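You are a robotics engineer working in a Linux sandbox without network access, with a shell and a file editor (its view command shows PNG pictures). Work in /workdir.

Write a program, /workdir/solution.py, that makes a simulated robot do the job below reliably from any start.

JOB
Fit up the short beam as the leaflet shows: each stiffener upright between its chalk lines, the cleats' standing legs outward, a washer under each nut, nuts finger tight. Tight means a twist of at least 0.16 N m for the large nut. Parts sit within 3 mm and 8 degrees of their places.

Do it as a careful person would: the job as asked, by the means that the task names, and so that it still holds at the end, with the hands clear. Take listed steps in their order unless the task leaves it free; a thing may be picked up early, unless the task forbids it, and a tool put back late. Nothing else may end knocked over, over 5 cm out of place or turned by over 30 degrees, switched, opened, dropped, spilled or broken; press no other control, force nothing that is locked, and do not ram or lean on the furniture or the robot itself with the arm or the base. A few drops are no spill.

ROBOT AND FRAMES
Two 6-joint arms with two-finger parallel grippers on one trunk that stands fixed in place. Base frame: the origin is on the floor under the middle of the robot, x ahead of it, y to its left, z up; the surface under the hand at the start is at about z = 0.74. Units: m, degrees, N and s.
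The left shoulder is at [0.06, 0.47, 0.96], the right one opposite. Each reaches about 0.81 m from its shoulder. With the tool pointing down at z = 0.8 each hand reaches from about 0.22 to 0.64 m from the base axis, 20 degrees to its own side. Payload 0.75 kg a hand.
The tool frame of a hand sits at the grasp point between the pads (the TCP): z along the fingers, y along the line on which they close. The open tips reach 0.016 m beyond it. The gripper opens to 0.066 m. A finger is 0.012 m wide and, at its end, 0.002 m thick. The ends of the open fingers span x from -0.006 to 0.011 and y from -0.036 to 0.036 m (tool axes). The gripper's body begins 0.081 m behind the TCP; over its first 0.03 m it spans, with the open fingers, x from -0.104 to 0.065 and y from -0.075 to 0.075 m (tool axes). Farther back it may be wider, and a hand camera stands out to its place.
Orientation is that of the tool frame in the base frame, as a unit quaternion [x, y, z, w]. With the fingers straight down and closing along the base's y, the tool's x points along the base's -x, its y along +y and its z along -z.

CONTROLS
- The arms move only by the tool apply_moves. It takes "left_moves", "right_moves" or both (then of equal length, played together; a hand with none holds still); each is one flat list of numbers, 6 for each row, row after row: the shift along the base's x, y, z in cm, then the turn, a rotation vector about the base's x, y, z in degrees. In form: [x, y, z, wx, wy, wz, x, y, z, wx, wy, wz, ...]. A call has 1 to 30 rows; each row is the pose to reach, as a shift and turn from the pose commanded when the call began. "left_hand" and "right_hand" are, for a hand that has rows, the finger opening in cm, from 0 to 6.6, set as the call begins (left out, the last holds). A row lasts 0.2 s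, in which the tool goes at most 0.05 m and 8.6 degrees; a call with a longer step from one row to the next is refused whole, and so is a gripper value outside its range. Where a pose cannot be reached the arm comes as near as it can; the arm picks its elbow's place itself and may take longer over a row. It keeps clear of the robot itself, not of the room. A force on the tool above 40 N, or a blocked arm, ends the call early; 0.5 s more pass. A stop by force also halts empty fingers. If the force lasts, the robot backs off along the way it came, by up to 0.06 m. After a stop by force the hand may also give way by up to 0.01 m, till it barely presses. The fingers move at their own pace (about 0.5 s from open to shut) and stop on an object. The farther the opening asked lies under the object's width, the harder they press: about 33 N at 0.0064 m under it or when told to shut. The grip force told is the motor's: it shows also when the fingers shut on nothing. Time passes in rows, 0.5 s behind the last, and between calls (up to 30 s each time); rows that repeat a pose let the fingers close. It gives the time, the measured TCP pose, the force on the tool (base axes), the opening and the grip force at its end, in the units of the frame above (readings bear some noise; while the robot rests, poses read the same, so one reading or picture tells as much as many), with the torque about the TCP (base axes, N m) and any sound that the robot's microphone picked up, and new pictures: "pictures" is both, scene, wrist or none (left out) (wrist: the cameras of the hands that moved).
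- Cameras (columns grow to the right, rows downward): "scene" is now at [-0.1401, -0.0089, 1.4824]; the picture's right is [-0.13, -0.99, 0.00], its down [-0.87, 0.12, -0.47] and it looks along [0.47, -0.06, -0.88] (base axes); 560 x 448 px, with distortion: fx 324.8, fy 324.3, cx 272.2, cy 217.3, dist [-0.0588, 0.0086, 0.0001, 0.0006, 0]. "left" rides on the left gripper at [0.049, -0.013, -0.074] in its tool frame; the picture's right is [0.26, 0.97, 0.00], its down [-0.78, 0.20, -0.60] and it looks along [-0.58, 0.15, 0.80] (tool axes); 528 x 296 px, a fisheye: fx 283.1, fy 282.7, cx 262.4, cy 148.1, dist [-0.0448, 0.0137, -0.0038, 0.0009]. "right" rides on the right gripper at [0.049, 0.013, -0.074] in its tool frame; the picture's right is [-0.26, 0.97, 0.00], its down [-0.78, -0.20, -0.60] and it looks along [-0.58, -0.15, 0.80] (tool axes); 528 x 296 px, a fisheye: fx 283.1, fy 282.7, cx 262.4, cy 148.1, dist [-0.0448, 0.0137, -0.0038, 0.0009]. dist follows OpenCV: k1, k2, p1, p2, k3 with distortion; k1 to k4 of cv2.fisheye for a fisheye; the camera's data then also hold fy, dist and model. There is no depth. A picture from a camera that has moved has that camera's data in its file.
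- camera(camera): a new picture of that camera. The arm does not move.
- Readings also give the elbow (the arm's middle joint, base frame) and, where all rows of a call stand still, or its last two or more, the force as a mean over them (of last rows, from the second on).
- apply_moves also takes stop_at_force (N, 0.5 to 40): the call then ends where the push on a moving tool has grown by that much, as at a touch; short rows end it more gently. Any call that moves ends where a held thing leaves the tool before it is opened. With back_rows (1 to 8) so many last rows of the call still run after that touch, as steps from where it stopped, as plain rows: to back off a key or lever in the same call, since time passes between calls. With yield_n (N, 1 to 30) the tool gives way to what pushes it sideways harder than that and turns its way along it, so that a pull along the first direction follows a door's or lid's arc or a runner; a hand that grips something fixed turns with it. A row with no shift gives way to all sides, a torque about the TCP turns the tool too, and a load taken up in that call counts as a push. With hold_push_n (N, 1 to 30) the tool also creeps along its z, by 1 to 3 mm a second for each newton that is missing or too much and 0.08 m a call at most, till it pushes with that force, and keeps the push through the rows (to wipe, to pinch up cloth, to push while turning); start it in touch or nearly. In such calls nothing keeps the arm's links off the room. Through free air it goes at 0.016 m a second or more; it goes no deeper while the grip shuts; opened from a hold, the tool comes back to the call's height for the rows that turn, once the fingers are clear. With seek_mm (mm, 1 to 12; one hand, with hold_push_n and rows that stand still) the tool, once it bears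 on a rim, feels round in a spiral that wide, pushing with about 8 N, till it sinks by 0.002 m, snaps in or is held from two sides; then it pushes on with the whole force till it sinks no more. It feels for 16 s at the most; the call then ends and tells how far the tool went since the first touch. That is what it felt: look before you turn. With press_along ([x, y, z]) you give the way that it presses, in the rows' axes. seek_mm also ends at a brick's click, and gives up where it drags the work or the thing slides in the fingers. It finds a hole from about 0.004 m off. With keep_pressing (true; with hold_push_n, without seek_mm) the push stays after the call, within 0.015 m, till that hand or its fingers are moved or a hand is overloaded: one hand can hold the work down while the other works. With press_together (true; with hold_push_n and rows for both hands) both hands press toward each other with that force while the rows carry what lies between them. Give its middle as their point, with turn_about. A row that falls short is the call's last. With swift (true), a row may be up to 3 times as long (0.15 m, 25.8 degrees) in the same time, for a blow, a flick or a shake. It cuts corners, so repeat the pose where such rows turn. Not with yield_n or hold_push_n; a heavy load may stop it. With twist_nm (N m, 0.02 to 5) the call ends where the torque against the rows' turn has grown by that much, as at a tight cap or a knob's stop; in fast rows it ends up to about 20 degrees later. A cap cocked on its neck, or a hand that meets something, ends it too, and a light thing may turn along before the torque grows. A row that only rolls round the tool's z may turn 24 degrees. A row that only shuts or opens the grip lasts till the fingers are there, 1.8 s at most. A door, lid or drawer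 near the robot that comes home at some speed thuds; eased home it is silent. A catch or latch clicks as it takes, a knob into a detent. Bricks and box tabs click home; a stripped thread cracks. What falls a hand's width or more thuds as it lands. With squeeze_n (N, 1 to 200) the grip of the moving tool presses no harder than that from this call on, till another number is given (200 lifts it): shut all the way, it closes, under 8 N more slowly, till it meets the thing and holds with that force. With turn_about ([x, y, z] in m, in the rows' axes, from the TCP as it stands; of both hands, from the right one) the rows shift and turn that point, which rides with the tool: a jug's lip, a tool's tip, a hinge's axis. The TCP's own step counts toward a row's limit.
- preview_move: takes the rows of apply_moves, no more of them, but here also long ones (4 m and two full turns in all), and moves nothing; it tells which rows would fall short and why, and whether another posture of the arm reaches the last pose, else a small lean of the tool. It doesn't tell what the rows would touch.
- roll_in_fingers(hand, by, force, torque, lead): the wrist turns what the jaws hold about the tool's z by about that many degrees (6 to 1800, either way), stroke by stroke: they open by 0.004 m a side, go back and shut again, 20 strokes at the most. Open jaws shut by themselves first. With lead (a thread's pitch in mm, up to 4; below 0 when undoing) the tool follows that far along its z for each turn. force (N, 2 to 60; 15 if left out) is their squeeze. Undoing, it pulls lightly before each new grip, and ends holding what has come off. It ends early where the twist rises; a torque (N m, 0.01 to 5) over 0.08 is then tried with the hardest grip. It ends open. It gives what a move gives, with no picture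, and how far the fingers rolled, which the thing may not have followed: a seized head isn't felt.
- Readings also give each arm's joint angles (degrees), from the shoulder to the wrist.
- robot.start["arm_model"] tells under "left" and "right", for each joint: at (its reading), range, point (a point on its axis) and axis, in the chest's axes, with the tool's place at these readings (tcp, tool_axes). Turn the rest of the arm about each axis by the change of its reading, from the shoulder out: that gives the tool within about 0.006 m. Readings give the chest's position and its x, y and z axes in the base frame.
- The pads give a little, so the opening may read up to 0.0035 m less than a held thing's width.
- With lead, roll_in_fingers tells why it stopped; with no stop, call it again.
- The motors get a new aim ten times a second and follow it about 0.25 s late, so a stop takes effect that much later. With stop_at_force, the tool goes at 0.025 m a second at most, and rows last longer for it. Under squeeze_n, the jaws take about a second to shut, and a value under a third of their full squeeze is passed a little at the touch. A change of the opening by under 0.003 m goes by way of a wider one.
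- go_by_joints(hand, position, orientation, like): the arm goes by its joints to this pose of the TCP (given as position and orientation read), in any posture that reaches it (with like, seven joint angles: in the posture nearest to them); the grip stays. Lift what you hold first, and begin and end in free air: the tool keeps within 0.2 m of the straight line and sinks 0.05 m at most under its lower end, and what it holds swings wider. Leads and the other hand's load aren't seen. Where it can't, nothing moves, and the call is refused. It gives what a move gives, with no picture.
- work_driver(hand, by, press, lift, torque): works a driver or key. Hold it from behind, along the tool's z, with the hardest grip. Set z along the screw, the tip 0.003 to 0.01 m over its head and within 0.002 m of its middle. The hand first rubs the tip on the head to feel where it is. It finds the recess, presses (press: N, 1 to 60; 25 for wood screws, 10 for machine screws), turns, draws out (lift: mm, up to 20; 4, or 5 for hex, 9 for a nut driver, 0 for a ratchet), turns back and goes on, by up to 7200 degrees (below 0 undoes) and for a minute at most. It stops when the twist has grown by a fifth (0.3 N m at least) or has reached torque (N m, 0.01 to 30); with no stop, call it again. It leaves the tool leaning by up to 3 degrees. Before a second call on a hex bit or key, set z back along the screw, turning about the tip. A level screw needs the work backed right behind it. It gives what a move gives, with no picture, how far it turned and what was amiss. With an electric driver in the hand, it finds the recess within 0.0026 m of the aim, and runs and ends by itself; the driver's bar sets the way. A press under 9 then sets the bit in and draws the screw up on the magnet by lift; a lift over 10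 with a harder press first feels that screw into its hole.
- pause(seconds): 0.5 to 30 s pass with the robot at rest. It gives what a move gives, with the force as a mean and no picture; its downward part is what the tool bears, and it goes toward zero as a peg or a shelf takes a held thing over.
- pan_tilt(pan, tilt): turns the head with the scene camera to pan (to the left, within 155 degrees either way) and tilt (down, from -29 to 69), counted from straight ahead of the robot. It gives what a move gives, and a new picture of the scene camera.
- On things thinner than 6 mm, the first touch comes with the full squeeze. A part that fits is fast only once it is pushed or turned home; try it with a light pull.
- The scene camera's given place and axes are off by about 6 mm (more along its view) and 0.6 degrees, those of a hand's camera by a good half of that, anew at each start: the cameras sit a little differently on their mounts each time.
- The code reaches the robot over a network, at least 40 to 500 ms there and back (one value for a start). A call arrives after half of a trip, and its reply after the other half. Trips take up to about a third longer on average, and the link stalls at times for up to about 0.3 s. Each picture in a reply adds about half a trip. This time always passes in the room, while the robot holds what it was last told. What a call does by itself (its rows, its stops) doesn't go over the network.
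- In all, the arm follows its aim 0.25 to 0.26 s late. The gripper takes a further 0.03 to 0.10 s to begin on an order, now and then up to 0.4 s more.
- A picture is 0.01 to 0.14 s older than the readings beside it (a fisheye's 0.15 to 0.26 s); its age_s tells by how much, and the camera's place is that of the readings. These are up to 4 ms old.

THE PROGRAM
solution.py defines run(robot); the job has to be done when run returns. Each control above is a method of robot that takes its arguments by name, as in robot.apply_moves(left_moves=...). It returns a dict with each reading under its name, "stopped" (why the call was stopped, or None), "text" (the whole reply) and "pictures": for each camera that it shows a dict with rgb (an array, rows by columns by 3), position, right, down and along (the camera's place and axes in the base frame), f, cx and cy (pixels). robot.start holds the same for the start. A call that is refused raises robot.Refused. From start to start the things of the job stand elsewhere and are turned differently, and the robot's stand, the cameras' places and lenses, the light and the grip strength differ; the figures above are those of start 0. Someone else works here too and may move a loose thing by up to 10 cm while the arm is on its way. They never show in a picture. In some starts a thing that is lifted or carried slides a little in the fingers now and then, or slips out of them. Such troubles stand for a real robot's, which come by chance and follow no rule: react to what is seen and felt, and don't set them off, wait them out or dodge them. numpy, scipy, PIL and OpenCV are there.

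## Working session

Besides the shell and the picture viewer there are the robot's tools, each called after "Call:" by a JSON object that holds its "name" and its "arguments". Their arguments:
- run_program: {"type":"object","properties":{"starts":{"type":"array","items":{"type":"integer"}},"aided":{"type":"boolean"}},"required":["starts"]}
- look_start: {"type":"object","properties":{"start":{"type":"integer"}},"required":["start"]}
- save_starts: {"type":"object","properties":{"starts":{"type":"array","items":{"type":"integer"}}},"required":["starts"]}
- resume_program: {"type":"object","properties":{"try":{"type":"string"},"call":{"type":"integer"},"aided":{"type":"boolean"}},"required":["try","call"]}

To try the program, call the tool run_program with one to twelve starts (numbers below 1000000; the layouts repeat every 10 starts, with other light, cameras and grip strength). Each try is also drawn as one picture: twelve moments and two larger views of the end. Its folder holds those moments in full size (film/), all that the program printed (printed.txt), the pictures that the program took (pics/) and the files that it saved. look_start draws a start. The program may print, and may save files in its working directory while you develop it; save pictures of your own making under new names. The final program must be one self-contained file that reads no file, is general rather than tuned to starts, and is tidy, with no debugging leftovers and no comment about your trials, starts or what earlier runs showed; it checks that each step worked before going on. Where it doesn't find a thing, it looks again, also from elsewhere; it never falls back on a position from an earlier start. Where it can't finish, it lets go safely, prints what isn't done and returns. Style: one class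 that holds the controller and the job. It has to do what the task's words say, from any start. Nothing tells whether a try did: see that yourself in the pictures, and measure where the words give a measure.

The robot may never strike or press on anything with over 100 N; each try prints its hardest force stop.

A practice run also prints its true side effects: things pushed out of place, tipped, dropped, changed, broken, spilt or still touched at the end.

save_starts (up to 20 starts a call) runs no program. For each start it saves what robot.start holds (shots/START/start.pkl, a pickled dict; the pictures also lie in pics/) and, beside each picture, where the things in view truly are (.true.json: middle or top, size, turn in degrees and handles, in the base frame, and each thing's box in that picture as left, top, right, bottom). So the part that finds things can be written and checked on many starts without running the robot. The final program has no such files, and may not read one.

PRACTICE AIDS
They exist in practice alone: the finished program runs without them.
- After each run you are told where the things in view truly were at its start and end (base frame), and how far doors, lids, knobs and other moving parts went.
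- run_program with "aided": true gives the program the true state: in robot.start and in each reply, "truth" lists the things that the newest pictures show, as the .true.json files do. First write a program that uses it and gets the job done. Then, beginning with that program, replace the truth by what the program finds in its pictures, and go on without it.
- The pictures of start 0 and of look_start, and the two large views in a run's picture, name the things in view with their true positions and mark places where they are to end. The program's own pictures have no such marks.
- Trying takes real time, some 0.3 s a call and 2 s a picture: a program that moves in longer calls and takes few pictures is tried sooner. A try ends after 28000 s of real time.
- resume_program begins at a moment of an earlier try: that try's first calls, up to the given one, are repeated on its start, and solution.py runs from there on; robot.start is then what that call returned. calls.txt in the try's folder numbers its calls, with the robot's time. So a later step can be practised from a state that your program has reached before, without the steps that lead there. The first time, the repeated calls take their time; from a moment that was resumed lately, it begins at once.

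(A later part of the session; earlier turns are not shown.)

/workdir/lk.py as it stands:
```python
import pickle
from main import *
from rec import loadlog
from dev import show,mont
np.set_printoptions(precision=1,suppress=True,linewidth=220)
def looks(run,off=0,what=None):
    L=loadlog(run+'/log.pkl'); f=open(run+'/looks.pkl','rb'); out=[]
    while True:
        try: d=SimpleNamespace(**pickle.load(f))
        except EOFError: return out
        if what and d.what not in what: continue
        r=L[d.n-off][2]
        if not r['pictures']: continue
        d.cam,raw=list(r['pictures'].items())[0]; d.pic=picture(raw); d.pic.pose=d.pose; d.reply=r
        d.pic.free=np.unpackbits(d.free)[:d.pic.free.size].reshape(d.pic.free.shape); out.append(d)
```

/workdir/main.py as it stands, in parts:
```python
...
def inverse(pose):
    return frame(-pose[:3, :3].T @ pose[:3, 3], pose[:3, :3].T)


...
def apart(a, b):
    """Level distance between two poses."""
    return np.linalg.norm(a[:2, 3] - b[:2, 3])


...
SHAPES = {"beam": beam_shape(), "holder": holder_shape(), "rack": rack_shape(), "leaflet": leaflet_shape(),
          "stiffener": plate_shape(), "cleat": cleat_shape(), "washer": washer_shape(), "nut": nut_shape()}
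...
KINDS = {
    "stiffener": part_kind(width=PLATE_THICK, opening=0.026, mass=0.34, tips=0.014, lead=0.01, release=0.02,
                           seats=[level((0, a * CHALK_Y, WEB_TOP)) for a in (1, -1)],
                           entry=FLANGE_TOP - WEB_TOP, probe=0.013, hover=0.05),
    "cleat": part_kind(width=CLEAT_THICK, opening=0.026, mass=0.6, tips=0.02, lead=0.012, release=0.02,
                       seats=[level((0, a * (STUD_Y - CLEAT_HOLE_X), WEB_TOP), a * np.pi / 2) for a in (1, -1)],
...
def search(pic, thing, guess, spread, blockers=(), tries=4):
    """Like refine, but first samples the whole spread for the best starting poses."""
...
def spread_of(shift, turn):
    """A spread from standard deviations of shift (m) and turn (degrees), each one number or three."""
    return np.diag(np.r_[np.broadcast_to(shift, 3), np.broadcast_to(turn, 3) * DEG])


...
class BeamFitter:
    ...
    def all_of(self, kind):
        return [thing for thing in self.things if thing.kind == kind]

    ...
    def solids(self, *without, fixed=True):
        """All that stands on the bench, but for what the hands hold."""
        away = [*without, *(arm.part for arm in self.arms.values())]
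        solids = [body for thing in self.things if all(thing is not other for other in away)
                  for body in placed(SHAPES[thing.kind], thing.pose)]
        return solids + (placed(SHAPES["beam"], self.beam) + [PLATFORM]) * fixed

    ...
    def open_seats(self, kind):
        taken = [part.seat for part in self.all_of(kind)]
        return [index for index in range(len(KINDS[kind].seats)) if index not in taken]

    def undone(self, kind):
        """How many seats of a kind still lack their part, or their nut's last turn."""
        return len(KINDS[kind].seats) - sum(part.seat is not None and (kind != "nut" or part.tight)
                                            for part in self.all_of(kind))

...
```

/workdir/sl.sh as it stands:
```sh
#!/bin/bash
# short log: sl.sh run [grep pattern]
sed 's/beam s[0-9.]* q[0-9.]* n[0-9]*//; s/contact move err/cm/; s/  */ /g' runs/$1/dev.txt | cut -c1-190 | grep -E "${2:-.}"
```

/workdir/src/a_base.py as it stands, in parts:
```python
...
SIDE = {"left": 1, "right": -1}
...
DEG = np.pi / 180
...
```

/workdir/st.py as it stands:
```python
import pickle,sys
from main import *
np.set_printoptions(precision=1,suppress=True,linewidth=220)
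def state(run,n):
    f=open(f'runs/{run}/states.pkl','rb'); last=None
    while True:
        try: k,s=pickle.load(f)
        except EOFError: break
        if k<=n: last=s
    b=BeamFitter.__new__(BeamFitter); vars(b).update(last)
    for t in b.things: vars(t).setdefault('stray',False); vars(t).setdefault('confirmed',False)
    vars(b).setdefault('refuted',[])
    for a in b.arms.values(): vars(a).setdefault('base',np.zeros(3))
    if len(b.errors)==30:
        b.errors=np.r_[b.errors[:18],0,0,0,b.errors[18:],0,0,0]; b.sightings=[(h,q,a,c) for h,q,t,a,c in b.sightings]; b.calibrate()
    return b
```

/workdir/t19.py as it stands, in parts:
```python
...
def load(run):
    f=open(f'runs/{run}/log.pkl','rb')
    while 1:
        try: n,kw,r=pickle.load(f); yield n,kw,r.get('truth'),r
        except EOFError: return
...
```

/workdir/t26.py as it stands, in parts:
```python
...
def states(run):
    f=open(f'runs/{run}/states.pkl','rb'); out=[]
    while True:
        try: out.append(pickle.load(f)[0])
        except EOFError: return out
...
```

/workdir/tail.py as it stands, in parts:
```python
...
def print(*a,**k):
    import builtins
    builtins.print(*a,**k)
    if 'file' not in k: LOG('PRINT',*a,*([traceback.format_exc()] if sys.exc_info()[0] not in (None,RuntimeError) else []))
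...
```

```bash
cd /workdir && cat src/f_plan.py
```

```text
    # ------------------------------------------------------------ planning
    # A way is a grip with the tool's pose at one place, and a cost.

    def solids(self, *without, fixed=True):
        """All that stands on the bench, but for what the hands hold."""
        away = [*without, *(arm.part for arm in self.arms.values())]
        solids = [body for thing in self.things if all(thing is not other for other in away)
                  for body in placed(SHAPES[thing.kind], thing.pose)]
        return solids + (placed(SHAPES["beam"], self.beam) + [PLATFORM]) * fixed

    def strain(self, hand, tool, rise=0.0, load=0.0):
        """How hard a pose, one that much higher and lifting a load there are: from 0 for easy to 1 at the limits."""
        span = stretch(hand, tool)
        if not 0.2 < span < REACH:
            return np.inf
        q = self.motor_angles(hand, tool)
        heavy = shoulder_torque(hand, q, load) - self.arms[hand].strength + 1.25 if load else 0
        q = q / DEG
        return max((span - 0.54) / (REACH - 0.54), (-q[2] - 50) / 16, (q[1] - 55) / 14.3, (abs(q[3]) - 60) / 40,
                   (30 - q[4]) / 18, (q[4] - 100) / 20, (abs(q[5]) - 130) / 33, heavy,
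                   self.strain(hand, shifted(tool, rise * UP)) if rise else 0)

    @staticmethod
    def room(hand, opening, tool, solids):
        """How freely the hand stands at a pose; that its fingertips come close to a floor does not count."""
        return clearance(hand_shape(hand, opening), shifted(tool, 0.002 * UP), solids + [BENCH_TOP])

    def way_at(self, kind, pose, grip, solids, rise, load=0.0, blockers=()):
        """The best way to hold a part at a pose by a grip and raise it, with a view past the blockers."""
        reached, ways = [], []
        for turn in range(0, 360, {"washer": 20, "nut": 10}.get(kind, PERIOD[kind])):
            tool = pose @ level((0, 0, 0), turn * DEG) @ grip.pose
            if (strain := self.strain(grip.hand, tool, rise, load)) < 1:
                off_flats, wrist = abs(wrap(turn, PERIOD[kind])), to_polar(grip.hand, tool)[3] / np.pi
                reached.append((strain ** 2 + 0.3 * wrist ** 2 + 0.06 * off_flats, tool))
        for cost, tool in sorted(reached, key=lambda option: option[0]):
            if ways and cost > cheapest(ways).cost:
                break
            room = self.room(grip.hand, grip.opening, tool, solids)
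            if room > 0.002:
                eye = carry(tool, MOUNT[grip.hand][:3, 3] - 0.04 * UP)
                unseen = hidden(blockers, eye, carry(pose, SHAPES[kind].points[::5]), 0).mean()
                ways.append(SimpleNamespace(grip=grip, tool=tool, cost=cost + 2 * unseen + max(2 - room / 0.0025, 0)))
        return cheapest(ways)

    def sweep(self, grip, point, opening, solids, rise, margin=0.002):
        """The widest range of turns (low, high) through which a hand can take a round part at a point, or None."""
        middle = bearing_of(grip.hand, point) - heading_of(grip.pose)

        def works(turn):
            tool = level(point, middle + turn * DEG) @ grip.pose
            return self.strain(grip.hand, tool, rise) < 1 and self.room(grip.hand, opening, tool, solids) > margin

        for step in (12, 2):
            turns = np.arange(-180, 180, step)
            starts, ends = np.flatnonzero(np.diff(np.r_[0, list(map(works, turns)), 0])).reshape(-1, 2).T
            if len(starts):
                low, high = turns[starts[np.argmax(ends - starts)]], turns[ends[np.argmax(ends - starts)] - 1]
                while works(low - 1):
                    low -= 1
                while works(high + 1):
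                    high += 1
                return middle + low * DEG, middle + high * DEG
        return None

    def way_to_seat(self, kind, seat, grip, solids):
        """A washer is let go over its seat, higher where room is short; a nut is set on the top of its stud."""
        facts = KINDS[kind]
        if kind in ("stiffener", "cleat"):
            return self.way_at(kind, seat, grip, solids, facts.hover)
        for rise in (0.005, 0.009, 0.013, 0.016) if kind == "washer" else (facts.entry - facts.probe,):
            point = seat[:3, 3] + rise * UP
            turns = self.sweep(grip, point, facts.release, solids, facts.hover - rise)
            if turns and turns[1] - turns[0] > 3 * DEG:
                low, high = turns
                spare = min(20 * DEG, (high - low) / 2)
                turn = high - spare / 2 if kind == "nut" else np.clip(-heading_of(grip.pose), low + spare, high - spare)
                return SimpleNamespace(grip=grip, tool=level(point, turn) @ grip.pose,
                                       cost=0.4 / (high - low) + 50 * rise * (kind == "washer"))
        return None

    def ways_to_take(self, part, grips, rise, load):
        others = self.solids(part)
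        solids = others + placed(SHAPES[part.kind], part.pose) * (not self.fallen(part))
        ways = [way for grip in grips if (way := self.way_at(part.kind, part.pose, grip, solids, rise, load, others))]
        for way in ways:
            way.cost += way.grip.cost
        return sorted(ways, key=lambda way: way.cost)

    @staticmethod
    def fallen(part):
        return rest_of(part.kind, part.pose) > 0

    def sits_in(self, part, seat):
        """Whether a stiffener stands in the beam so near a seat that it need only be slid there."""
        off = np.abs(carry(inverse(seat), part.pose[:3, 3]))
        square = abs(part.pose[:3, 0] @ seat[:3, 0]) > 0.93 and lean_of(part.pose) < 8 * DEG
        return part.kind == "stiffener" and square and (off < (0.006, 0.03, 0.025)).all()

    def on_bench(self, pose):
        return pose[2, 3] < self.beam[2, 3] - BEARER + 0.002

    def can_lift(self, part, pose):
        """Whether the beam leaves the way up free."""
        thing, solids = SHAPES[part.kind], placed(SHAPES["beam"], self.beam)
        lowest = carry(pose, thing.points)[:, 2].min()
        if not self.on_bench(frame(lowest * UP)) or not lies_evenly(part.kind, pose, 8 * DEG):
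            return True
        return all(clearance(thing, shifted(pose, rise * UP), solids) > 0.0025 for rise in (0.006, 0.02, 0.05))

    def well_on_bench(self, part, pose):
        return depth_in(self.bench, carry(pose, SHAPES[part.kind].points[::3]) + 0.05 * UP).min() > 0.018

    def free_spots(self, part, leans=()):
        """Poses on the bench where the part would lie clear of all else; upright, unless leans are given."""
        yaws = np.arange(0, 360 if leans else PERIOD[part.kind], 30 if leans or KINDS[part.kind].mass else 360) * DEG
        thing, solids, spots = SHAPES[part.kind], self.solids(part), []
        rows = np.arange(0.27, self.beam[0, 3] + 0.06, 0.025 if part.kind == "stiffener" else 0.04)
        for x, y, yaw, lean in product(rows, np.arange(-0.5, 0.51, 0.05), yaws, leans or [np.eye(3)]):
            pose = frame((x, y, self.beam[2, 3] - BEARER - (thing.points @ lean[2]).min()), rot_z(yaw) @ lean)
            if self.well_on_bench(part, pose) and clearance(thing, pose, solids, 0.03) > (0.028 if leans else 0.016):
                spots.append(pose)
        return spots

    def way_down(self, part, grip, here, spots):
        """The best way to put a part on one of these spots from the tool's pose here, or None."""
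        hand, solids, ways = grip.hand, self.solids(part), []
        q = self.motor_angles(hand, here)
        for spot in sorted(spots, key=lambda spot: apart(spot, here)):
            if way := self.way_at(part.kind, spot, grip, solids, 0.025):
                raising = max(q[1] - self.motor_angles(hand, way.tool)[1], 0) * self.overloaded(hand, q)
                way.cost += 5 * apart(spot, here) + 20 * raising + lean_of(spot) % (np.pi / 2)
                ways.append(way)
            if len(ways) > 60:
                break
        return cheapest(ways)

    def slides(self, part, first=0.0):
        """Poses to which the part can slide straight, each with the room that it has there."""
        thing, slides = SHAPES[part.kind], []
        floor = carry(part.pose, thing.points)[:, 2].min()
        solids = [body for body in self.solids(part) if body.high[2] > floor + 0.0015]
        now = min(clearance(thing, part.pose, solids), 0.002) - 0.0005
        for angle in first + np.arange(12) * np.pi / 6:
            for centimetres in range(1, 13):
                pose = shifted(part.pose, centimetres / 100 * rot_z(angle)[:, 0])
                room = clearance(thing, pose, solids, 0.03)
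                if room < now:
                    break
                if centimetres % 3 == 0 and self.can_lift(part, pose) and self.well_on_bench(part, pose):
                    slides.append((pose, room))
        return slides

    def rakes(self, part, shift):
        """The ways for the shut fingertips to stand behind a part, or a cleat's crest, and move it by a shift."""
        points, ahead = carry(part.pose, filling(part.kind)), shift / np.linalg.norm(shift)
        middle, top, across = points.mean(0), points[:, 2].max(), np.cross(UP, ahead)
        height = top - 0.012 if part.kind == "cleat" else points[:, 2].min() + 0.0015
        solids, itself = self.solids(part), placed(SHAPES[part.kind], part.pose)
        for share in (0, 0.15, -0.15, 0.33, -0.33):
            aside = share * np.ptp(points @ across)
            line_up = points[(np.abs((points - middle) @ across - aside) < 0.006) & (points[:, 2] > height - 0.002)]
            if not len(line_up):
                continue
            point = np.r_[(middle + aside * across + ((line_up - middle) @ ahead).min() * ahead)[:2], height]
            for hand, tilt, turn in product(SIDE, (0, -15, 12, 24, 34, 44), range(-90, 91, 30)):
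                tool = pointing(point, bearing_of(hand, point) + turn * DEG, tilt * DEG) @ frame((-0.005, 0, -TIP))
                if self.strain(hand, tool) > 1:
                    continue
                starts = (shifted(tool, -back * ahead) for back in np.arange(0.004, 0.04, 0.003))
                tool = next((pose for pose in starts if clearance(hand_shape(hand, 0.0), pose, itself) > 0.002), tool)
                track = [shifted(tool, along * shift) for along in (0, 0.5, 1)]
                strain = max(self.strain(hand, pose, 0.03) for pose in track)
                if strain < 1 and min(self.room(hand, 0.0, pose, solids) for pose in track) > 0.003:
                    yield SimpleNamespace(grip=SimpleNamespace(hand=hand, opening=0.0), shift=shift,
                                          tool=shifted(tool, (top - height + 0.005) * UP), dip=top - height + 0.005,
                                          cost=strain ** 2 + (tilt / 50) ** 2 + abs(turn) / 300 + 40 * abs(aside))

    def way_to_shove(self, part, grips):
        """The best rake that brings a part within reach of these grips, or nearer to that."""
        home, goals, ways = part.pose, [], []
        side = home[:3, int(part.kind == "cleat")]
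        for part.pose, room in self.slides(part, np.arctan2(side[1], side[0])):
            if (length := apart(part.pose, home)) < 0.07:
                shift, far = (part.pose - home)[:3, 3], min(apart(part.pose, frame(at)) for at in SHOULDER.values())
                along = (shift @ side / length) ** 2 * (KINDS[part.kind].mass > 0)
                cost = 2 * (not self.ways_to_take(part, grips, 0.02, 0.0)) + 25 * max(far - 0.48, 0) - 60 * room
                goals.append((cost + 3 * length + 4 * along * (1.1 - along), shift))
        part.pose = home
        for cost, shift in sorted(goals, key=lambda goal: goal[0]):
            if ways and cost > cheapest(ways).cost - 0.3:
                break
            for way in self.rakes(part, shift):
                way.cost += cost
                ways.append(way)
        return cheapest(ways)

    def detour(self, part, takes, onward, dragging):
        """The best leg to a place on the bench where one of the onward ways (if any are given) can take the part.
        A nut that may be wedged under the beam is best pulled square to it, and by a jaw's face."""
        wedged = part.kind == "nut" and not self.can_lift(part, part.pose)
        takes, onward = ([way for hand in SIDE for way in [way for way in ways if way.grip.hand == hand][:5]]
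                         for ways in (takes, sorted(onward, key=lambda way: way.cost + way.grip.cost)))

        def leg_to(spot, solids):
            there = solids and solids + placed(SHAPES[part.kind], spot)
            rest = min((way.cost + way.grip.cost + take.cost for way in onward
                        if (take := self.way_at(part.kind, spot, way.grip, there, 0.02, KINDS[part.kind].mass))),
                       default=None)
            if not onward:
                rest = 20 * min(abs(apart(spot, frame(point)) - 0.42) for point in SHOULDER.values())
            legs = []
            for take in takes if rest is not None else ():
                hand, slid = take.grip.hand, shifted(take.tool, spot[:3, 3] - part.pose[:3, 3])
                if not dragging:
                    put = self.way_at(part.kind, spot, take.grip, solids, 0.02)
                elif self.strain(hand, slid) < 1 and self.room(hand, take.grip.opening, slid, solids) > 0.002:
                    way = (slid - take.tool)[:3, 3] / apart(spot, part.pose)
                    slant, across = abs(np.prod(way @ self.beam[:3, :2])), 1 - abs(way @ slid[:3, 1])
                    cost = self.strain(hand, slid) ** 2 + wedged * (16 * slant + 2 * across)
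                    put = SimpleNamespace(tool=slid, cost=cost)
                else:
                    put = None
                if put:
                    legs.append(SimpleNamespace(take=take, put=put.tool, manner="drag" if dragging else "relay",
                                                cost=1.5 + take.cost + put.cost + rest + apart(spot, part.pose)))
            return cheapest(legs)

        spots = [pose for pose, room in self.slides(part) if room > 0.01] if dragging else self.free_spots(part)
        ranked = sorted((leg.cost, index) for index, spot in enumerate(spots) if (leg := leg_to(spot, [])))
        solids, legs = self.solids(part), []
        for cost, index in ranked:
            if legs and cost > cheapest(legs).cost - 0.3:
                break
            legs += filter(None, [leg_to(spots[index], solids)])
        return cheapest(legs)

    def plan(self, part, seat, burden=1.0):
        """The next leg of a part's way: straight to its seat, else carried or dragged to a better place.
        The arm must be able to lift that share of its weight."""
        kind, solids, on_bench = part.kind, self.solids(part), self.on_bench(part.pose)
        grips = grips_for(kind, not part.holder)
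        rise = KINDS[kind].hover if part.pose[2, 3] > self.beam[2, 3] + 0.02 else 0.02
        rise, load = (0.01, 0.0) if self.sits_in(part, seat) else (rise, burden * KINDS[kind].mass)
        takes = self.ways_to_take(part, grips, rise, load) if self.can_lift(part, part.pose) else []
        legs = []
        for take in takes:
            if legs and take.cost > cheapest(legs).cost:
                break
            if put := self.way_to_seat(kind, seat, take.grip, solids):
                legs.append(SimpleNamespace(take=take, put=put.tool, manner="seat", cost=take.cost + put.cost))
        if legs and cheapest(legs).cost < 3 or self.sits_in(part, seat):
            return cheapest(legs)
        onward = list(filter(None, (self.way_to_seat(kind, seat, grip, solids) for grip in grips_for(kind, True))))
        if takes and onward:
            legs += filter(None, [self.detour(part, takes, onward, False)])
        if not legs and onward and on_bench and kind != "washer":
            takes = self.ways_to_take(part, grips_for(kind, True, True), 0.0, 0.0)
            return self.detour(part, takes, onward, True) or self.detour(part, takes, [], True)
        return cheapest(legs)
```

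```bash
cd /workdir && for s in 84 87 88; do echo == $s; ./sl.sh 033_start$s | grep -B6 -A7 "did not get to" | cut -c1-170; done
```

```text
== 84
534/1376s CONFIRM nut [ 84.9 -249.6 -12. ] y20 -> False [ 84.9 -249.6 -12. ] y20 true [0.47, -0.298] z0.74 y29 t0 1s
536/1381s survey le[808 -45] ra[373 105] ho[ 402 -340] ho[402 342] nu[ 470 -298] nu[450 18]
537/1388s see True s0.89 q0.62 n43 [-97.4 19.2 -12.2] y-11 moved [-0.8 0.7 -0.3] true [0.447, 0.019] z0.74 y-14 t0
537/1388s CONFIRM nut [-96.6 18.5 -11.9] y-10 -> True [-97.4 19.2 -12.2] y-11 true [0.447, 0.019] z0.74 y-14 t0 0s
537/1388s PLAN nut [-97.4 19.2 -12.2] y-11 -> 3 seat right c1.3 t20 h9>143 1s
539/1400s see True s0.92 q0.60 n72 [-98.1 19.3 -12.3] y-14 moved [-0.6 0.1 -0.2] true [0.447, 0.019] z0.74 y-14 t0
PRINT Trouble: the hand did not get to the nut
543/1406s PLAN nut [ -76.3 -298.1 -12. ] y-20 -> 2 seat right c0.2 t10 h10>92 0s
544/1412s see True s0.95 q0.82 n53 [ -75.3 -297.9 -11.7] y-31 moved [1. 0.2 0.3] true [0.47, -0.298] z0.74 y29 t0
544/1412s PLAN nut [ -75.3 -297.9 -11.7] y-31 -> 2 seat right c0.2 t10 h-1>92 0s
545/1416s see True s0.90 q0.83 n74 [ -75.1 -297.7 -11.9] y-30 moved [ 0.3 0.1 -0.2] beam nofit true [0.47, -0.298] z0.74 y29 t0
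550/1422s grasp w 0.0231 33.4 off [-1.3 -0.1 -0.5]
551/1427s held [-0.5 0.1 -0.4] [-0. 1.4 -0. ] at [ 28.5 -148.1 94.7] y2 lean2.1 true [0.574, -0.148] z0.846 y122 t1
552/1429s held [-0. -0.1 -0.2] [ 0.3 -0.3 -0. ] at [ 29. -150.5 73.6] y2 lean1.0 true [0.574, -0.15] z0.825 y122 t0
== 87
510/1249s nut True z0.2 d[0.2 0. 0. ] -30 z0.805 y73 t0 | T 15>3:15w26
518/1265s nut True z0.0 d[-0.1 0. -0. ] 29 z0.805 y72 t0 | T 15>1:21w26
519/1267s PLAN nut [-120.3 47. -12. ] y-31 -> 1 seat left c1.0 t30 h-1>17 0s
520/1271s see True s0.95 q0.86 n54 [-122.1 45.5 -12.1] y-23 moved [-1.8 -1.5 -0.1] true [0.474, -0.004] z0.74 y156 t0
520/1271s PLAN nut [-122.1 45.5 -12.1] y-23 -> 1 seat left c1.0 t30 h-54>17 0s
521/1276s see True s0.95 q0.87 n73 [-122. 44.9 -12.4] y-24 moved [ 0.1 -0.6 -0.3] true [0.474, -0.004] z0.74 y156 t0
PRINT Trouble: the hand did not get to the nut
525/1282s PLAN nut [-122. 44.9 -12.4] y-24 -> 1 seat left c1.2 t25 h-45>13 0s
526/1286s see True s0.90 q0.80 n58 [-121.8 45.1 -12.2] y-24 moved [0.2 0.1 0.1] true [0.474, -0.004] z0.74 y156 t0
527/1288s see True s0.91 q0.78 n73 [-121.9 44.6 -11.7] y-24 moved [-0.1 -0.4 0.5] true [0.474, -0.004] z0.74 y156 t0
532/1294s grasp w 0.0232 29.8 off [-2.4 -1. -0.3]
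533/1299s held [-5. -0.3 2.1] [ 0.4 -1.2 0.1] at [-22.4 152.6 89.7] y-77 lean0.8 true [0.572, 0.102] z0.841 y-139 t1
534/1301s held [-0.1 -0.1 0.4] [0.2 0.7 0. ] at [-28.3 149.3 72.8] y-77 lean1.1 true [0.566, 0.099] z0.824 y-139 t2
539/1307s cm [-0.7 -0.2 4.3] F [-3.2, 2.2, 5.8] [-28.7 149.8 65.7] y-77
== 88
206/476s cm [1. 0.2 0.9] F [-7.9, -6.2, -0.8] [ -26.9 -149.7 59.4] y-6
207/478s cm [ 0.6 -0.4 0.7] F [1.0, 0.3, 5.8] [ -27.4 -150.4 54.2] y-5
210/482s seated True [ -28.2 -149.8 50.2] y-10 lean0.0 true [0.567, -0.15] z0.801 y-145 t0
210/482s PLAN nut [-97.1 -10. -12. ] y-11 -> 0 seat left c2.9 t30 h-1>18 1s
212/494s see True s0.93 q0.70 n56 [-97.2 -10.1 -12.1] y-11 moved [-0.1 -0.1 -0.1] true [0.498, -0.01] z0.74 y49 t0
213/496s see True s0.94 q0.67 n70 [-97.1 -9.8 -12.4] y-11 moved [ 0.1 0.3 -0.2] true [0.498, -0.01] z0.74 y49 t0
PRINT Trouble: the hand did not get to the nut
217/501s PLAN nut [-97.1 -9.8 -12.4] y-11 -> 0 seat left c2.9 t30 h-1>18 0s
218/506s see True s0.88 q0.68 n56 [-97.1 -10. -12.4] y-10 moved [ 0. -0.2 -0.1] true [0.498, -0.01] z0.74 y49 t0
219/508s see True s0.93 q0.66 n71 [-97.2 -9.7 -12.4] y-11 moved [-0.1 0.2 0.1] true [0.498, -0.01] z0.74 y49 t0
223/513s grasp w 0.0262 27.2 off [-0.9 -0.7 -0.2]
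224/518s held [0. 0. 0.] [0. 0. 0.] same at [ 28.4 150.3 92.3] y-72 lean0.2 true [0.623, 0.15] z0.844 y67 t0
225/519s held [0. 0. 0.] [0. 0. 0.] same at [ 28.3 149.9 74.3] y-71 lean0.1 true [0.622, 0.15] z0.826 y68 t0
227/522s cm [1. 0.6 4.7] F [-2.8, 0.4, 8.6] [ 29. 150.6 66.1] y-72
```

```bash
cd /workdir && cat t28.py; export OMP_NUM_THREADS=1; python t28.py 033_start88 212 224; python t28.py 033_start87 520 533;  python t28.py 033_start84 538 544; grep -c "did not get" runs/030*/printed.txt
```

```text
from lk import *
from st import state
import sys
run,a,b=sys.argv[1],int(sys.argv[2]),int(sys.argv[3])
L=loadlog('runs/'+run+'/log.pkl'); s=state(run,b)
for n in range(a,b):
    name,kw,r=L[n]; h='left' if 'left_moves' in kw or kw.get('hand')=='left' else 'right'
    s.reply=r; t=s.tool(h); rel=inverse(s.beam)@t
    tr=[x for x in r.get('truth',[]) if x['name']=='large nut']; tr=tr and min(tr,key=lambda x:np.linalg.norm(x['centre'][:2]-t[:2,3]))
    print(n,name[:5],len(kw.get(h+'_moves',[]))//6,kw.get(h+'_hand',''),carry(rel,(0.005,0,TIP))*1000,f"h{heading_of(t)/DEG:.0f}",'w',r[h+'_grip_width'],r[h+'_force'],tr and (tr['foot_top_z'][0],tr['yaw'],tr['tilt']),(r['stopped'] or '')[:30])
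212 apply 30 3.6 [-136.6  -11.5   59.2] h-0 w 0.0358 [0.8, -0.9, 2.6] (0.74, 49.0, 0) 
213 apply 5 3.6 [-116.6   -9.4   23.8] h-1 w 0.0358 [-3.7, 4.3, 1.2] (0.74, 49.0, 0) 
214 apply 3  [-104.4   -9.2    4.5] h-1 w 0.0358 [-4.1, 6.4, 2.3] (0.74, 49.0, 0) 
215 apply 5  [-98.   -8.7  -5.9] h-1 w 0.0358 [-5.2, 8.0, 1.6] (0.74, 49.0, 0) 
216 apply 2  [-97.  -10.9  -5.2] h-1 w 0.0358 [1.0, -0.6, 1.8] (0.74, 49.0, 0) 
217 apply 3  [-98.8  -7.8  -8.7] h-1 w 0.0358 [1.6, -2.4, -0.6] (0.74, 49.0, 0) 
218 apply 17 3.6 [-135.6   -9.7   60.2] h-1 w 0.0358 [0.6, -1.2, 1.2] (0.74, 49.0, 0) 
219 apply 5 3.6 [-115.7  -10.5   24.5] h-1 w 0.0358 [-4.0, 6.3, 0.7] (0.74, 49.0, 0) 
220 apply 4  [-103.4  -10.2    4.8] h-1 w 0.0358 [-1.7, 1.5, 1.1] (0.74, 49.0, 0) 
221 apply 5  [-97.1  -8.8  -6.5] h-1 w 0.0358 [-4.4, 6.8, 1.8] (0.74, 49.0, 0) 
222 apply 2  [-97.5  -9.   -6.8] h-1 w 0.0358 [-4.6, 6.1, 2.7] (0.74, 49.0, 0) 
223 apply 1 0.0 [-98.2  -9.3  -7.1] h-1 w 0.0262 [-3.0, 4.1, 3.1] (0.74, 49.0, 0) 
520 apply 17 3.6 [-158.5   46.4   59.4] h-1 w 0.0358 [0.6, -1.8, 1.4] (0.74, 156.0, 0) 
521 apply 20 3.6 [-132.    60.3   25.6] h-54 w 0.0358 [0.7, -1.5, 1.3] (0.74, 156.0, 0) 
522 apply 4  [-125.9   49.7    3.5] h-55 w 0.0358 [-3.5, 4.5, 1.9] (0.74, 156.0, 0) 
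523 apply 4  [-121.2   43.4   -2.3] h-55 w 0.0358 [-7.7, 6.8, 4.4] (0.74, 156.0, 0) 
524 apply 3  [-120.5   43.    -2.2] h-55 w 0.0358 [-4.0, 2.6, 9.8] (0.74, 156.0, 0) 
525 apply 2  [-120.7   43.4   -2.5] h-55 w 0.0358 [-1.4, 0.3, 9.9] (0.74, 156.0, 0) 
526 apply 16 3.6 [-144.8   68.3   59.1] h-45 w 0.0358 [0.8, -1.0, 2.2] (0.74, 156.0, 0) 
527 apply 5 3.6 [-133.6   57.    23.9] h-44 w 0.0358 [-3.8, 5.3, 0.6] (0.74, 156.0, 0) 
528 apply 3  [-126.9   51.2    4.4] h-44 w 0.0358 [-4.4, 3.9, 1.5] (0.74, 156.0, 0) 
529 apply 5  [-124.    46.7   -7.7] h-44 w 0.0358 [-4.7, 5.4, 1.8] (0.74, 156.0, 0) 
530 apply 3  [-120.3   43.    -2.4] h-45 w 0.0358 [1.1, -1.2, -1.8] (0.74, 156.0, 0) 
531 apply 2  [-124.3   47.    -8.1] h-44 w 0.0358 [1.8, -2.8, -2.5] (0.74, 156.0, 0) 
532 apply 1 0.0 [-124.5   47.    -7.9] h-44 w 0.0232 [1.6, -2.4, 0.2] (0.74, 163.0, 0) 
538 apply 23  [-301.9  469.8  253.7] h-0 w 0.0662 [2.8, -0.3, 1.1] (0.805, -45.0, 0) 
539 apply 30 3.6 [-110.2   18.6   29.9] h8 w 0.036 [1.0, 0.7, 0.5] (0.74, -14.0, 0) 
540 apply 4  [-102.3   19.4    7.1] h6 w 0.036 [-4.8, -6.3, 1.3] (0.74, -14.0, 0) 
541 apply 5  [-100.7   16.3   -9. ] h5 w 0.036 [-4.7, -6.3, 1.1] (0.74, -14.0, 0) 
542 apply 3  [-98.7  20.1  -4.8] h6 w 0.036 [2.2, 4.2, -1.8] (0.74, -14.0, 0) 
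543 apply 2  [-98.5  20.6  -4.4] h6 w 0.036 [4.0, 6.5, -1.5] (0.74, -14.0, 0) 
runs/030_start60/printed.txt:0
runs/030_start61/printed.txt:0
runs/030_start62/printed.txt:0
runs/030_start63/printed.txt:0
runs/030_start64/printed.txt:0
runs/030_start65/printed.txt:0
runs/030_start66/printed.txt:0
runs/030_start67/printed.txt:0
runs/030_start68/printed.txt:0
runs/030_start69/printed.txt:0
runs/030_start76/printed.txt:0
runs/030_start77/printed.txt:1
```

```bash
cd /workdir && sed -n '/^def rest_band/,/^def [a-z_]*(/p' src/a_base.py | head -40; sed -n '/^def shoulder_torque/,/^$/p' src/a_base.py; cat st.py; cat > t41.py <<'E'
from lk import *
import pickle,sys
np.set_printoptions(precision=2,suppress=True,linewidth=200)
for run in sys.argv[1:]:
    f=open(f'runs/{run}/states.pkl','rb')
    while 1:
        try: n,v=pickle.load(f)
        except EOFError: break
        print(run,n,*[ (v['arms'][h].trim[:,:3]/DEG).ravel() for h in SIDE])
E
OMP_NUM_THREADS=1 python t41.py 033_start87 033_start88
```

```text
def rest_band(hand, q, load):
    """How far each joint rests from its aim after turning forward (row 0) or backward (row 1)."""
    own, held = weights(hand, q, load)
    sag = np.array([0, 0.23, 0.13, 0, 0, 0]) * own + np.array([0, 0.23, 0.25, 0.5, 0.5, 0]) * held
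    friction = np.array([0.18, 0.65, 0.3, 0.2, 0.22, 0.24]) + np.array([0, 0.088, 0.07, 0, 0, 0]) * np.abs(own + held)
    return np.array([sag - friction, sag + friction]) * DEG


def with_shoulder_at(hand, q, angle, point):
def shoulder_torque(hand, q, load):
    return sum(weights(hand, q, load))[1]

import pickle,sys
from main import *
np.set_printoptions(precision=1,suppress=True,linewidth=220)
def state(run,n):
    f=open(f'runs/{run}/states.pkl','rb'); last=None
    while True:
        try: k,s=pickle.load(f)
        except EOFError: break
        if k<=n: last=s
    b=BeamFitter.__new__(BeamFitter); vars(b).update(last)
    for t in b.things: vars(t).setdefault('stray',False); vars(t).setdefault('confirmed',False)
    vars(b).setdefault('refuted',[])
    for a in b.arms.values(): vars(a).setdefault('base',np.zeros(3))
    if len(b.errors)==30:
        b.errors=np.r_[b.errors[:18],0,0,0,b.errors[18:],0,0,0]; b.sightings=[(h,q,a,c) for h,q,t,a,c in b.sightings]; b.calibrate()
    return b
033_start87 17 [ 0.15 -0.02 -0.   -0.02  0.06 -0.1 ] [-0.04  0.01 -0.01  0.11 -0.16 -0.12]
033_start87 28 [ 0.08  0.01 -0.04 -0.03 -0.01 -0.22] [-0.04  0.01 -0.01  0.11 -0.16 -0.12]
033_start87 45 [ 0.09  0.01  0.   -0.03  0.05 -0.22] [-0.02  0.21 -0.12 -0.03 -0.14 -0.06]
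033_start87 61 [ 0.09  0.01  0.   -0.03  0.05 -0.22] [ 0.07 -0.02  0.24 -0.02 -0.21 -0.11]
033_start87 65 [ 0.07  0.07 -0.13 -0.07  0.04 -0.22] [ 0.07 -0.02  0.16  0.13 -0.21 -0.11]
033_start87 77 [ 0.08 -0.09  0.14 -0.06 -0.09  0.12] [ 0.07 -0.02  0.16  0.13 -0.21 -0.11]
033_start87 86 [ 0.01 -0.15  0.13 -0.02 -0.11  0.1 ] [ 0.07 -0.02  0.16  0.13 -0.21 -0.11]
033_start87 103 [ 0.02 -0.05  0.13 -0.03 -0.16 -0.07] [ 0.07 -0.02  0.16  0.13 -0.21 -0.11]
033_start87 114 [-0.19 -0.05  0.13 -0.03 -0.41 -0.07] [ 0.02 -0.1   0.07  0.08 -0.17  0.07]
033_start87 126 [-0.19 -0.05  0.13 -0.03 -0.41 -0.07] [-0.08  0.02  0.13 -0.07 -0.21 -0.07]
033_start87 143 [-0.19 -0.05  0.13 -0.03 -0.41 -0.07] [ 0.03  0.1   0.1   0.09 -0.24 -0.03]
033_start87 162 [-0.06 -0.25  0.24 -0.03 -0.36  0.27] [ 0.03  0.1   0.17  0.21 -0.31 -0.03]
033_start87 180 [ 0.03 -0.13  0.28 -0.03 -0.33  0.2 ] [ 0.03  0.1   0.17  0.21 -0.31 -0.03]
033_start87 199 [ 0.09 -0.13  0.04 -0.03 -0.    0.2 ] [ 0.06  0.04  0.29  0.08 -0.36 -0.02]
033_start87 215 [ 0.09 -0.13  0.04 -0.03 -0.    0.2 ] [ 0.16 -0.04  0.23  0.05 -0.31 -0.06]
033_start87 216 [ 0.09 -0.13  0.04 -0.03 -0.    0.2 ] [ 0.16 -0.02  0.17  0.05 -0.31 -0.06]
033_start87 229 [ 0.09 -0.13  0.04 -0.03 -0.    0.2 ] [ 0.17  0.06  0.2   0.06 -0.27 -0.1 ]
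033_start87 244 [ 0.01 -0.22  0.05 -0.02 -0.02  0.05] [ 0.09  0.06  0.06 -0.05 -0.08 -0.1 ]
033_start87 519 [ 0.01 -0.36  0.34 -0.06 -0.97  0.14] [ 0.09  0.06  0.06 -0.05 -0.08 -0.1 ]
033_start87 520 [ 0.01 -0.33  0.29 -0.07 -0.97  0.14] [ 0.09  0.06  0.06 -0.05 -0.08 -0.1 ]
033_start87 525 [ 0.02 -0.38 -0.   -0.08 -0.97 -0.02] [ 0.09  0.06  0.06 -0.05 -0.08 -0.1 ]
033_start87 542 [ 0.02 -0.08  0.18 -0.07 -0.48 -0.04] [ 0.09  0.06  0.06 -0.05 -0.08 -0.1 ]
033_start87 717 [-0.02 -0.33  0.19 -0.13 -0.65  0.26] [ 0.09  0.06  0.06 -0.05 -0.08 -0.1 ]
033_start87 734 [-0.03 -0.33  0.14 -0.13 -0.67  0.26] [ 0.02  0.08  0.15 -0.04 -0.05 -0.06]
033_start87 878 [-0.03 -0.33  0.14 -0.13 -0.67  0.26] [ 0.05 -0.12  0.29  0.11 -0.35  0.24]
033_start87 897 [-0.03 -0.33  0.14 -0.13 -0.67  0.26] [ 0.01  0.08 -0.16 -0.09 -0.54 -0.03]
033_start88 17 [-0.09 -0.06  0.14 -0.08  0.05 -0.19] [ 0.02 -0.13 -0.02 -0.06  0.04  0.04]
033_start88 33 [ 0.03 -0.07  0.27 -0.03 -0.   -0.1 ] [ 0.02 -0.13 -0.02 -0.06  0.04  0.04]
033_start88 55 [ 0.05 -0.07  0.16 -0.03 -0.01 -0.1 ] [-0.03  0.05 -0.02 -0.12  0.05 -0.1 ]
033_start88 67 [ 0.07 -0.23  0.22 -0.   -0.01 -0.13] [-0.03  0.05  0.03  0.04 -0.04 -0.1 ]
033_start88 84 [ 0.08 -0.08  0.05 -0.06 -0.02 -0.33] [-0.03  0.05  0.03  0.04 -0.04 -0.1 ]
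033_start88 100 [ 0.04 -0.08 -0.02 -0.06  0.16 -0.33] [ 0.04  0.17 -0.11 -0.06 -0.02 -0.05]
033_start88 116 [ 0.09 -0.03  0.04 -0.    0.12 -0.29] [ 0.04  0.17 -0.08 -0.06  0.23 -0.05]
033_start88 125 [ 0.08 -0.04  0.01  0.    0.11 -0.27] [ 0.04  0.17 -0.08 -0.06  0.23 -0.05]
033_start88 134 [ 0.1  -0.09  0.04 -0.03  0.1  -0.27] [ 0.04  0.17 -0.08 -0.06  0.23 -0.05]
033_start88 151 [ 0.13 -0.14  0.15  0.02  0.01 -0.25] [ 0.04  0.17 -0.08 -0.06  0.23 -0.05]
033_start88 164 [ 0.06 -0.04 -0.04  0.03  0.   -0.25] [ 0.04  0.17 -0.08 -0.06  0.23 -0.05]
033_start88 179 [ 0.1  -0.19  0.01  0.01 -0.01 -0.28] [ 0.04  0.17 -0.08 -0.06  0.23 -0.05]
033_start88 196 [ 0.09 -0.19  0.06  0.01  0.04 -0.28] [ 0.02  0.03 -0.2  -0.04  0.1  -0.09]
033_start88 210 [ 0.09 -0.19  0.06  0.01  0.04 -0.28] [ 0.06 -0.02 -0.1  -0.04  0.04 -0.29]
033_start88 217 [ 0.08 -0.17  0.1  -0.01  0.04 -0.2 ] [ 0.06 -0.02 -0.15  0.04  0.2  -0.29]
033_start88 230 [ 0.09 -0.08  0.04 -0.01  0.03 -0.29] [ 0.06 -0.02 -0.15  0.04  0.2  -0.29]
033_start88 396 [ 0.06 -0.23  0.01  0.02 -0.03 -0.05] [ 0.06 -0.02 -0.15  0.04  0.2  -0.29]
033_start88 410 [ 0.08 -0.23 -0.02  0.02  0.1  -0.05] [ 0.01  0.05 -0.06  0.02  0.18 -0.4 ]
033_start88 424 [ 0.07 -0.22 -0.    0.04 -0.06 -0.01] [ 0.01  0.05 -0.06  0.09  0.2  -0.4 ]
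033_start88 506 [ 0.13  0.24  0.07  0.   -0.3  -0.27] [ 0.01  0.05 -0.06  0.09  0.2  -0.4 ]
033_start88 508 [ 0.06  0.24  0.02  0.   -0.17 -0.27] [-0.    0.09 -0.09  0.09  0.2  -0.4 ]
033_start88 523 [ 0.06  0.24  0.02  0.   -0.17 -0.27] [-0.    0.08  0.04 -0.01  0.09 -0.25]
033_start88 706 [ 0.06  0.24  0.02  0.   -0.17 -0.27] [ 0.03  0.22 -0.07 -0.   -0.   -0.36]
033_start88 707 [ 0.06  0.24  0.02  0.   -0.17 -0.27] [ 0.03  0.19 -0.07 -0.05 -0.   -0.36]
033_start88 723 [ 0.06  0.24  0.02  0.   -0.17 -0.27] [ 0.05  0.25 -0.11 -0.08 -0.04 -0.24]
```

```bash
cd /workdir && cat lk.py && cat > t42.py <<'E'
from lk import *
from st import state
import sys
run='033_start88'
s=state(run,114)
for d,pic in looks(run):
    if d['n'] in (114,115,116,118,124,125,127,133,134,151) and d['what'] in('see','seated'):
        s.beam=d['beam']; s.things=d['things']
        part=min([t for t in s.things if t.kind=='washer'],key=lambda t:apart(t.pose,s.beam@KINDS['washer'].seats[0]))
        seat=KINDS['washer'].seats[0]; goal=s.beam@seat
        fit=search(pic,SHAPES['washer'],goal,spread_of((0.0006, 0.0006, 0.003), (1, 1, 1.5)),s.solids(part))
        print(d['n'],d['what'],fit and (round(fit.share,2),round(fit.quality,2),round(fit.size),(inverse(goal)@fit.pose)[:3,3]*1000))
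E
OMP_NUM_THREADS=1 python t42.py
```

```text
import pickle
from main import *
from rec import loadlog
from dev import show,mont
np.set_printoptions(precision=1,suppress=True,linewidth=220)
def looks(run,off=0,what=None):
    L=loadlog(run+'/log.pkl'); f=open(run+'/looks.pkl','rb'); out=[]
    while True:
        try: d=SimpleNamespace(**pickle.load(f))
        except EOFError: return out
        if what and d.what not in what: continue
        r=L[d.n-off][2]
        if not r['pictures']: continue
        d.cam,raw=list(r['pictures'].items())[0]; d.pic=picture(raw); d.pic.pose=d.pose; d.reply=r
        d.pic.free=np.unpackbits(d.free)[:d.pic.free.size].reshape(d.pic.free.shape); out.append(d)Traceback (most recent call last):
  File "/workdir/t42.py", line 6, in <module>
    for d,pic in looks(run):
                 ~~~~~^^^^^
  File "/workdir/lk.py", line 7, in looks
    L=loadlog(run+'/log.pkl'); f=open(run+'/looks.pkl','rb'); out=[]
  File "/workdir/rec.py", line 17, in loadlog
    out=[]; fh=open(f,'rb')
               ~~~~^^^^^^^^
FileNotFoundError: [Errno 2] No such file or directory: '033_start88/log.pkl'
```

```bash
cd /workdir && cat > t42.py <<'E'
from lk import *
from st import state
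import sys
run='033_start88'
s=state(run,114)
for d in looks('runs/'+run):
    if d.n in (114,115,116,118,124,125,127,133,134,151) and d.what in('see','seated'):
        s.beam=d.beam; s.things=d.things; pic=d.pic
        part=min([t for t in s.things if t.kind=='washer'],key=lambda t:apart(t.pose,s.beam@KINDS['washer'].seats[0]))
        seat=KINDS['washer'].seats[0]; goal=s.beam@seat
        fit=search(pic,SHAPES['washer'],goal,spread_of((0.0006, 0.0006, 0.003), (1, 1, 1.5)),s.solids(part))
        print(d.n,d.what,fit and (round(fit.share,2),round(fit.quality,2),round(fit.size),(inverse(goal)@fit.pose)[:3,3]*1000))
E
OMP_NUM_THREADS=1 python t42.py; grep -h "seated" runs/033*/dev.txt runs/030*/dev.txt | grep -c True;  grep -h "seated" runs/033*/dev.txt runs/030*/dev.txt | grep False | cut -c1-150
```

```text
114 seated None
115 see (np.float64(0.92), np.float64(0.7), 22, array([-0. ,  0.1, -0.4]))
116 see (np.float64(0.85), np.float64(0.66), 22, array([-0.2,  0.3, -0.1]))
118 see (np.float64(0.97), np.float64(0.76), 48, array([-0.9, -0. , -2.2]))
124 see (np.float64(0.9), np.float64(0.76), 21, array([ 0.2,  0.5, -0.1]))
125 see (np.float64(0.93), np.float64(0.78), 29, array([-0.1,  0.6,  0.4]))
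127 see (np.float64(0.9), np.float64(0.72), 49, array([-0.5,  0.4, -2.1]))
133 see (np.float64(0.9), np.float64(0.71), 21, array([ 0.1,  0.4, -0.1]))
134 see (np.float64(0.93), np.float64(0.77), 29, array([-0.1,  0.5,  0.4]))
151 seated (np.float64(0.9), np.float64(0.7), 47, array([-0.8,  0.3, -1.2]))
202
181/597s  seated False [  0.  162.5  43.5] y90 lean0.0 beam s0.94 q0.78 n46 true [0.536, 0.36] z0.74 y-53 t0
86/205s  seated False [  -0.  -162.5   43.5] y-90 lean0.1 beam s0.99 q0.84 n148 true [0.446, -0.338] z0.74 y15 t0
114/261s  seated False [ 27.5 150.   53.3] y-174 lean0.0 beam s0.99 q0.86 n229 true [0.622, 0.15] z0.801 y164 t0
76/186s  seated False [  0.  162.5  43.5] y90 lean0.0 beam s0.99 q0.84 n48 true [0.549, 0.364] z0.74 y-66 t0
76/186s  seated False [   0.  -162.5   43.5] y-90 lean0.0 beam s0.99 q0.84 n48 true [0.605, -0.297] z0.74 y125 t0
690/1610s  seated False [ -0.3 -47.6  44.8] y-0 lean0.0 beam s0.98 q0.92 n285 true [0.545, -0.046] z0.795 y-180 t0
126/290s  seated False [   0.  -162.5   43.5] y-90 lean0.1 beam s0.90 q0.74 n79 true [0.584, -0.399] z0.74 y140 t0
62/146s  seated False [ -0.1 -42.5  44. ] y-0 lean0.0 beam s0.92 q0.77 n268 true [0.595, -0.043] z0.795 y-180 t0
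135/319s  seated False [ 26.9 150.7  59.6] y0 lean0.0 beam s1.00 q0.85 n89 true [0.522, 0.2] z0.801 y-25 t0
47/143s  seated False [-0.  42.8 43.7] y-1 lean0.0 beam s0.94 q0.78 n308 true [0.594, -0.008] z0.795 y179 t0
72/181s  seated False [-0.1 48.3 43.7] y-0 lean0.0 beam s0.90 q0.78 n295 true [0.596, -0.002] z0.795 y-180 t0
```

```bash
cd /workdir && cat > t43.py <<'E'
from lk import *
from st import state
import sys
for run in sys.argv[1:]:
  s=state(run,100); out=[]
  for d in looks('runs/'+run):
    if d.what in('see','seated','notice_washer','notice_cleat') and d.pic.fisheye:
        s.beam=d.beam; s.things=d.things; pic=d.pic
        for a in s.arms.values(): a.part=None
        if s.undone('cleat'): continue
        for i in s.open_seats('washer'):
            goal=s.beam@KINDS['washer'].seats[i]
            if any(apart(t.pose,goal)<0.01 for t in s.all_of('washer')): continue
            if np.linalg.norm((pic.pose-goal)[:3,3])>0.25: continue
            fit=search(pic,SHAPES['washer'],goal,spread_of((0.0006, 0.0006, 0.003), (1, 1, 1.5)),s.solids())
            if fit: out.append(f"{d.n}:{fit.share:.2f}/{fit.size:.0f}")
  print(run,*out)
E
OMP_NUM_THREADS=1 python t43.py 033_start8{0..9} 030_start6{0,1,3,4,6,7,9} 030_start7{6,7}
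```

```text
033_start80
033_start81
033_start82 144:0.60/10
033_start83 90:0.23/3
033_start84
033_start85 86:0.68/3 120:0.36/5
033_start86
033_start87 145:0.63/11 162:0.09/12
033_start88 114:0.40/35 115:0.37/27 116:0.47/27 118:0.37/40 124:0.37/36 125:0.39/37 127:0.47/39 133:0.34/36 134:0.29/37 136:0.29/40 151:0.34/38
033_start89
030_start60 118:0.18/5
030_start61 133:0.61/5 161:0.57/14
030_start63 88:0.07/6 107:0.00/3
030_start64 155:0.37/14
030_start66 128:0.70/6
030_start67 212:0.25/12
030_start69 121:0.12/3 136:0.55/22 137:0.92/24
030_start76 118:0.73/8
030_start77 213:0.55/11 228:0.32/36
```

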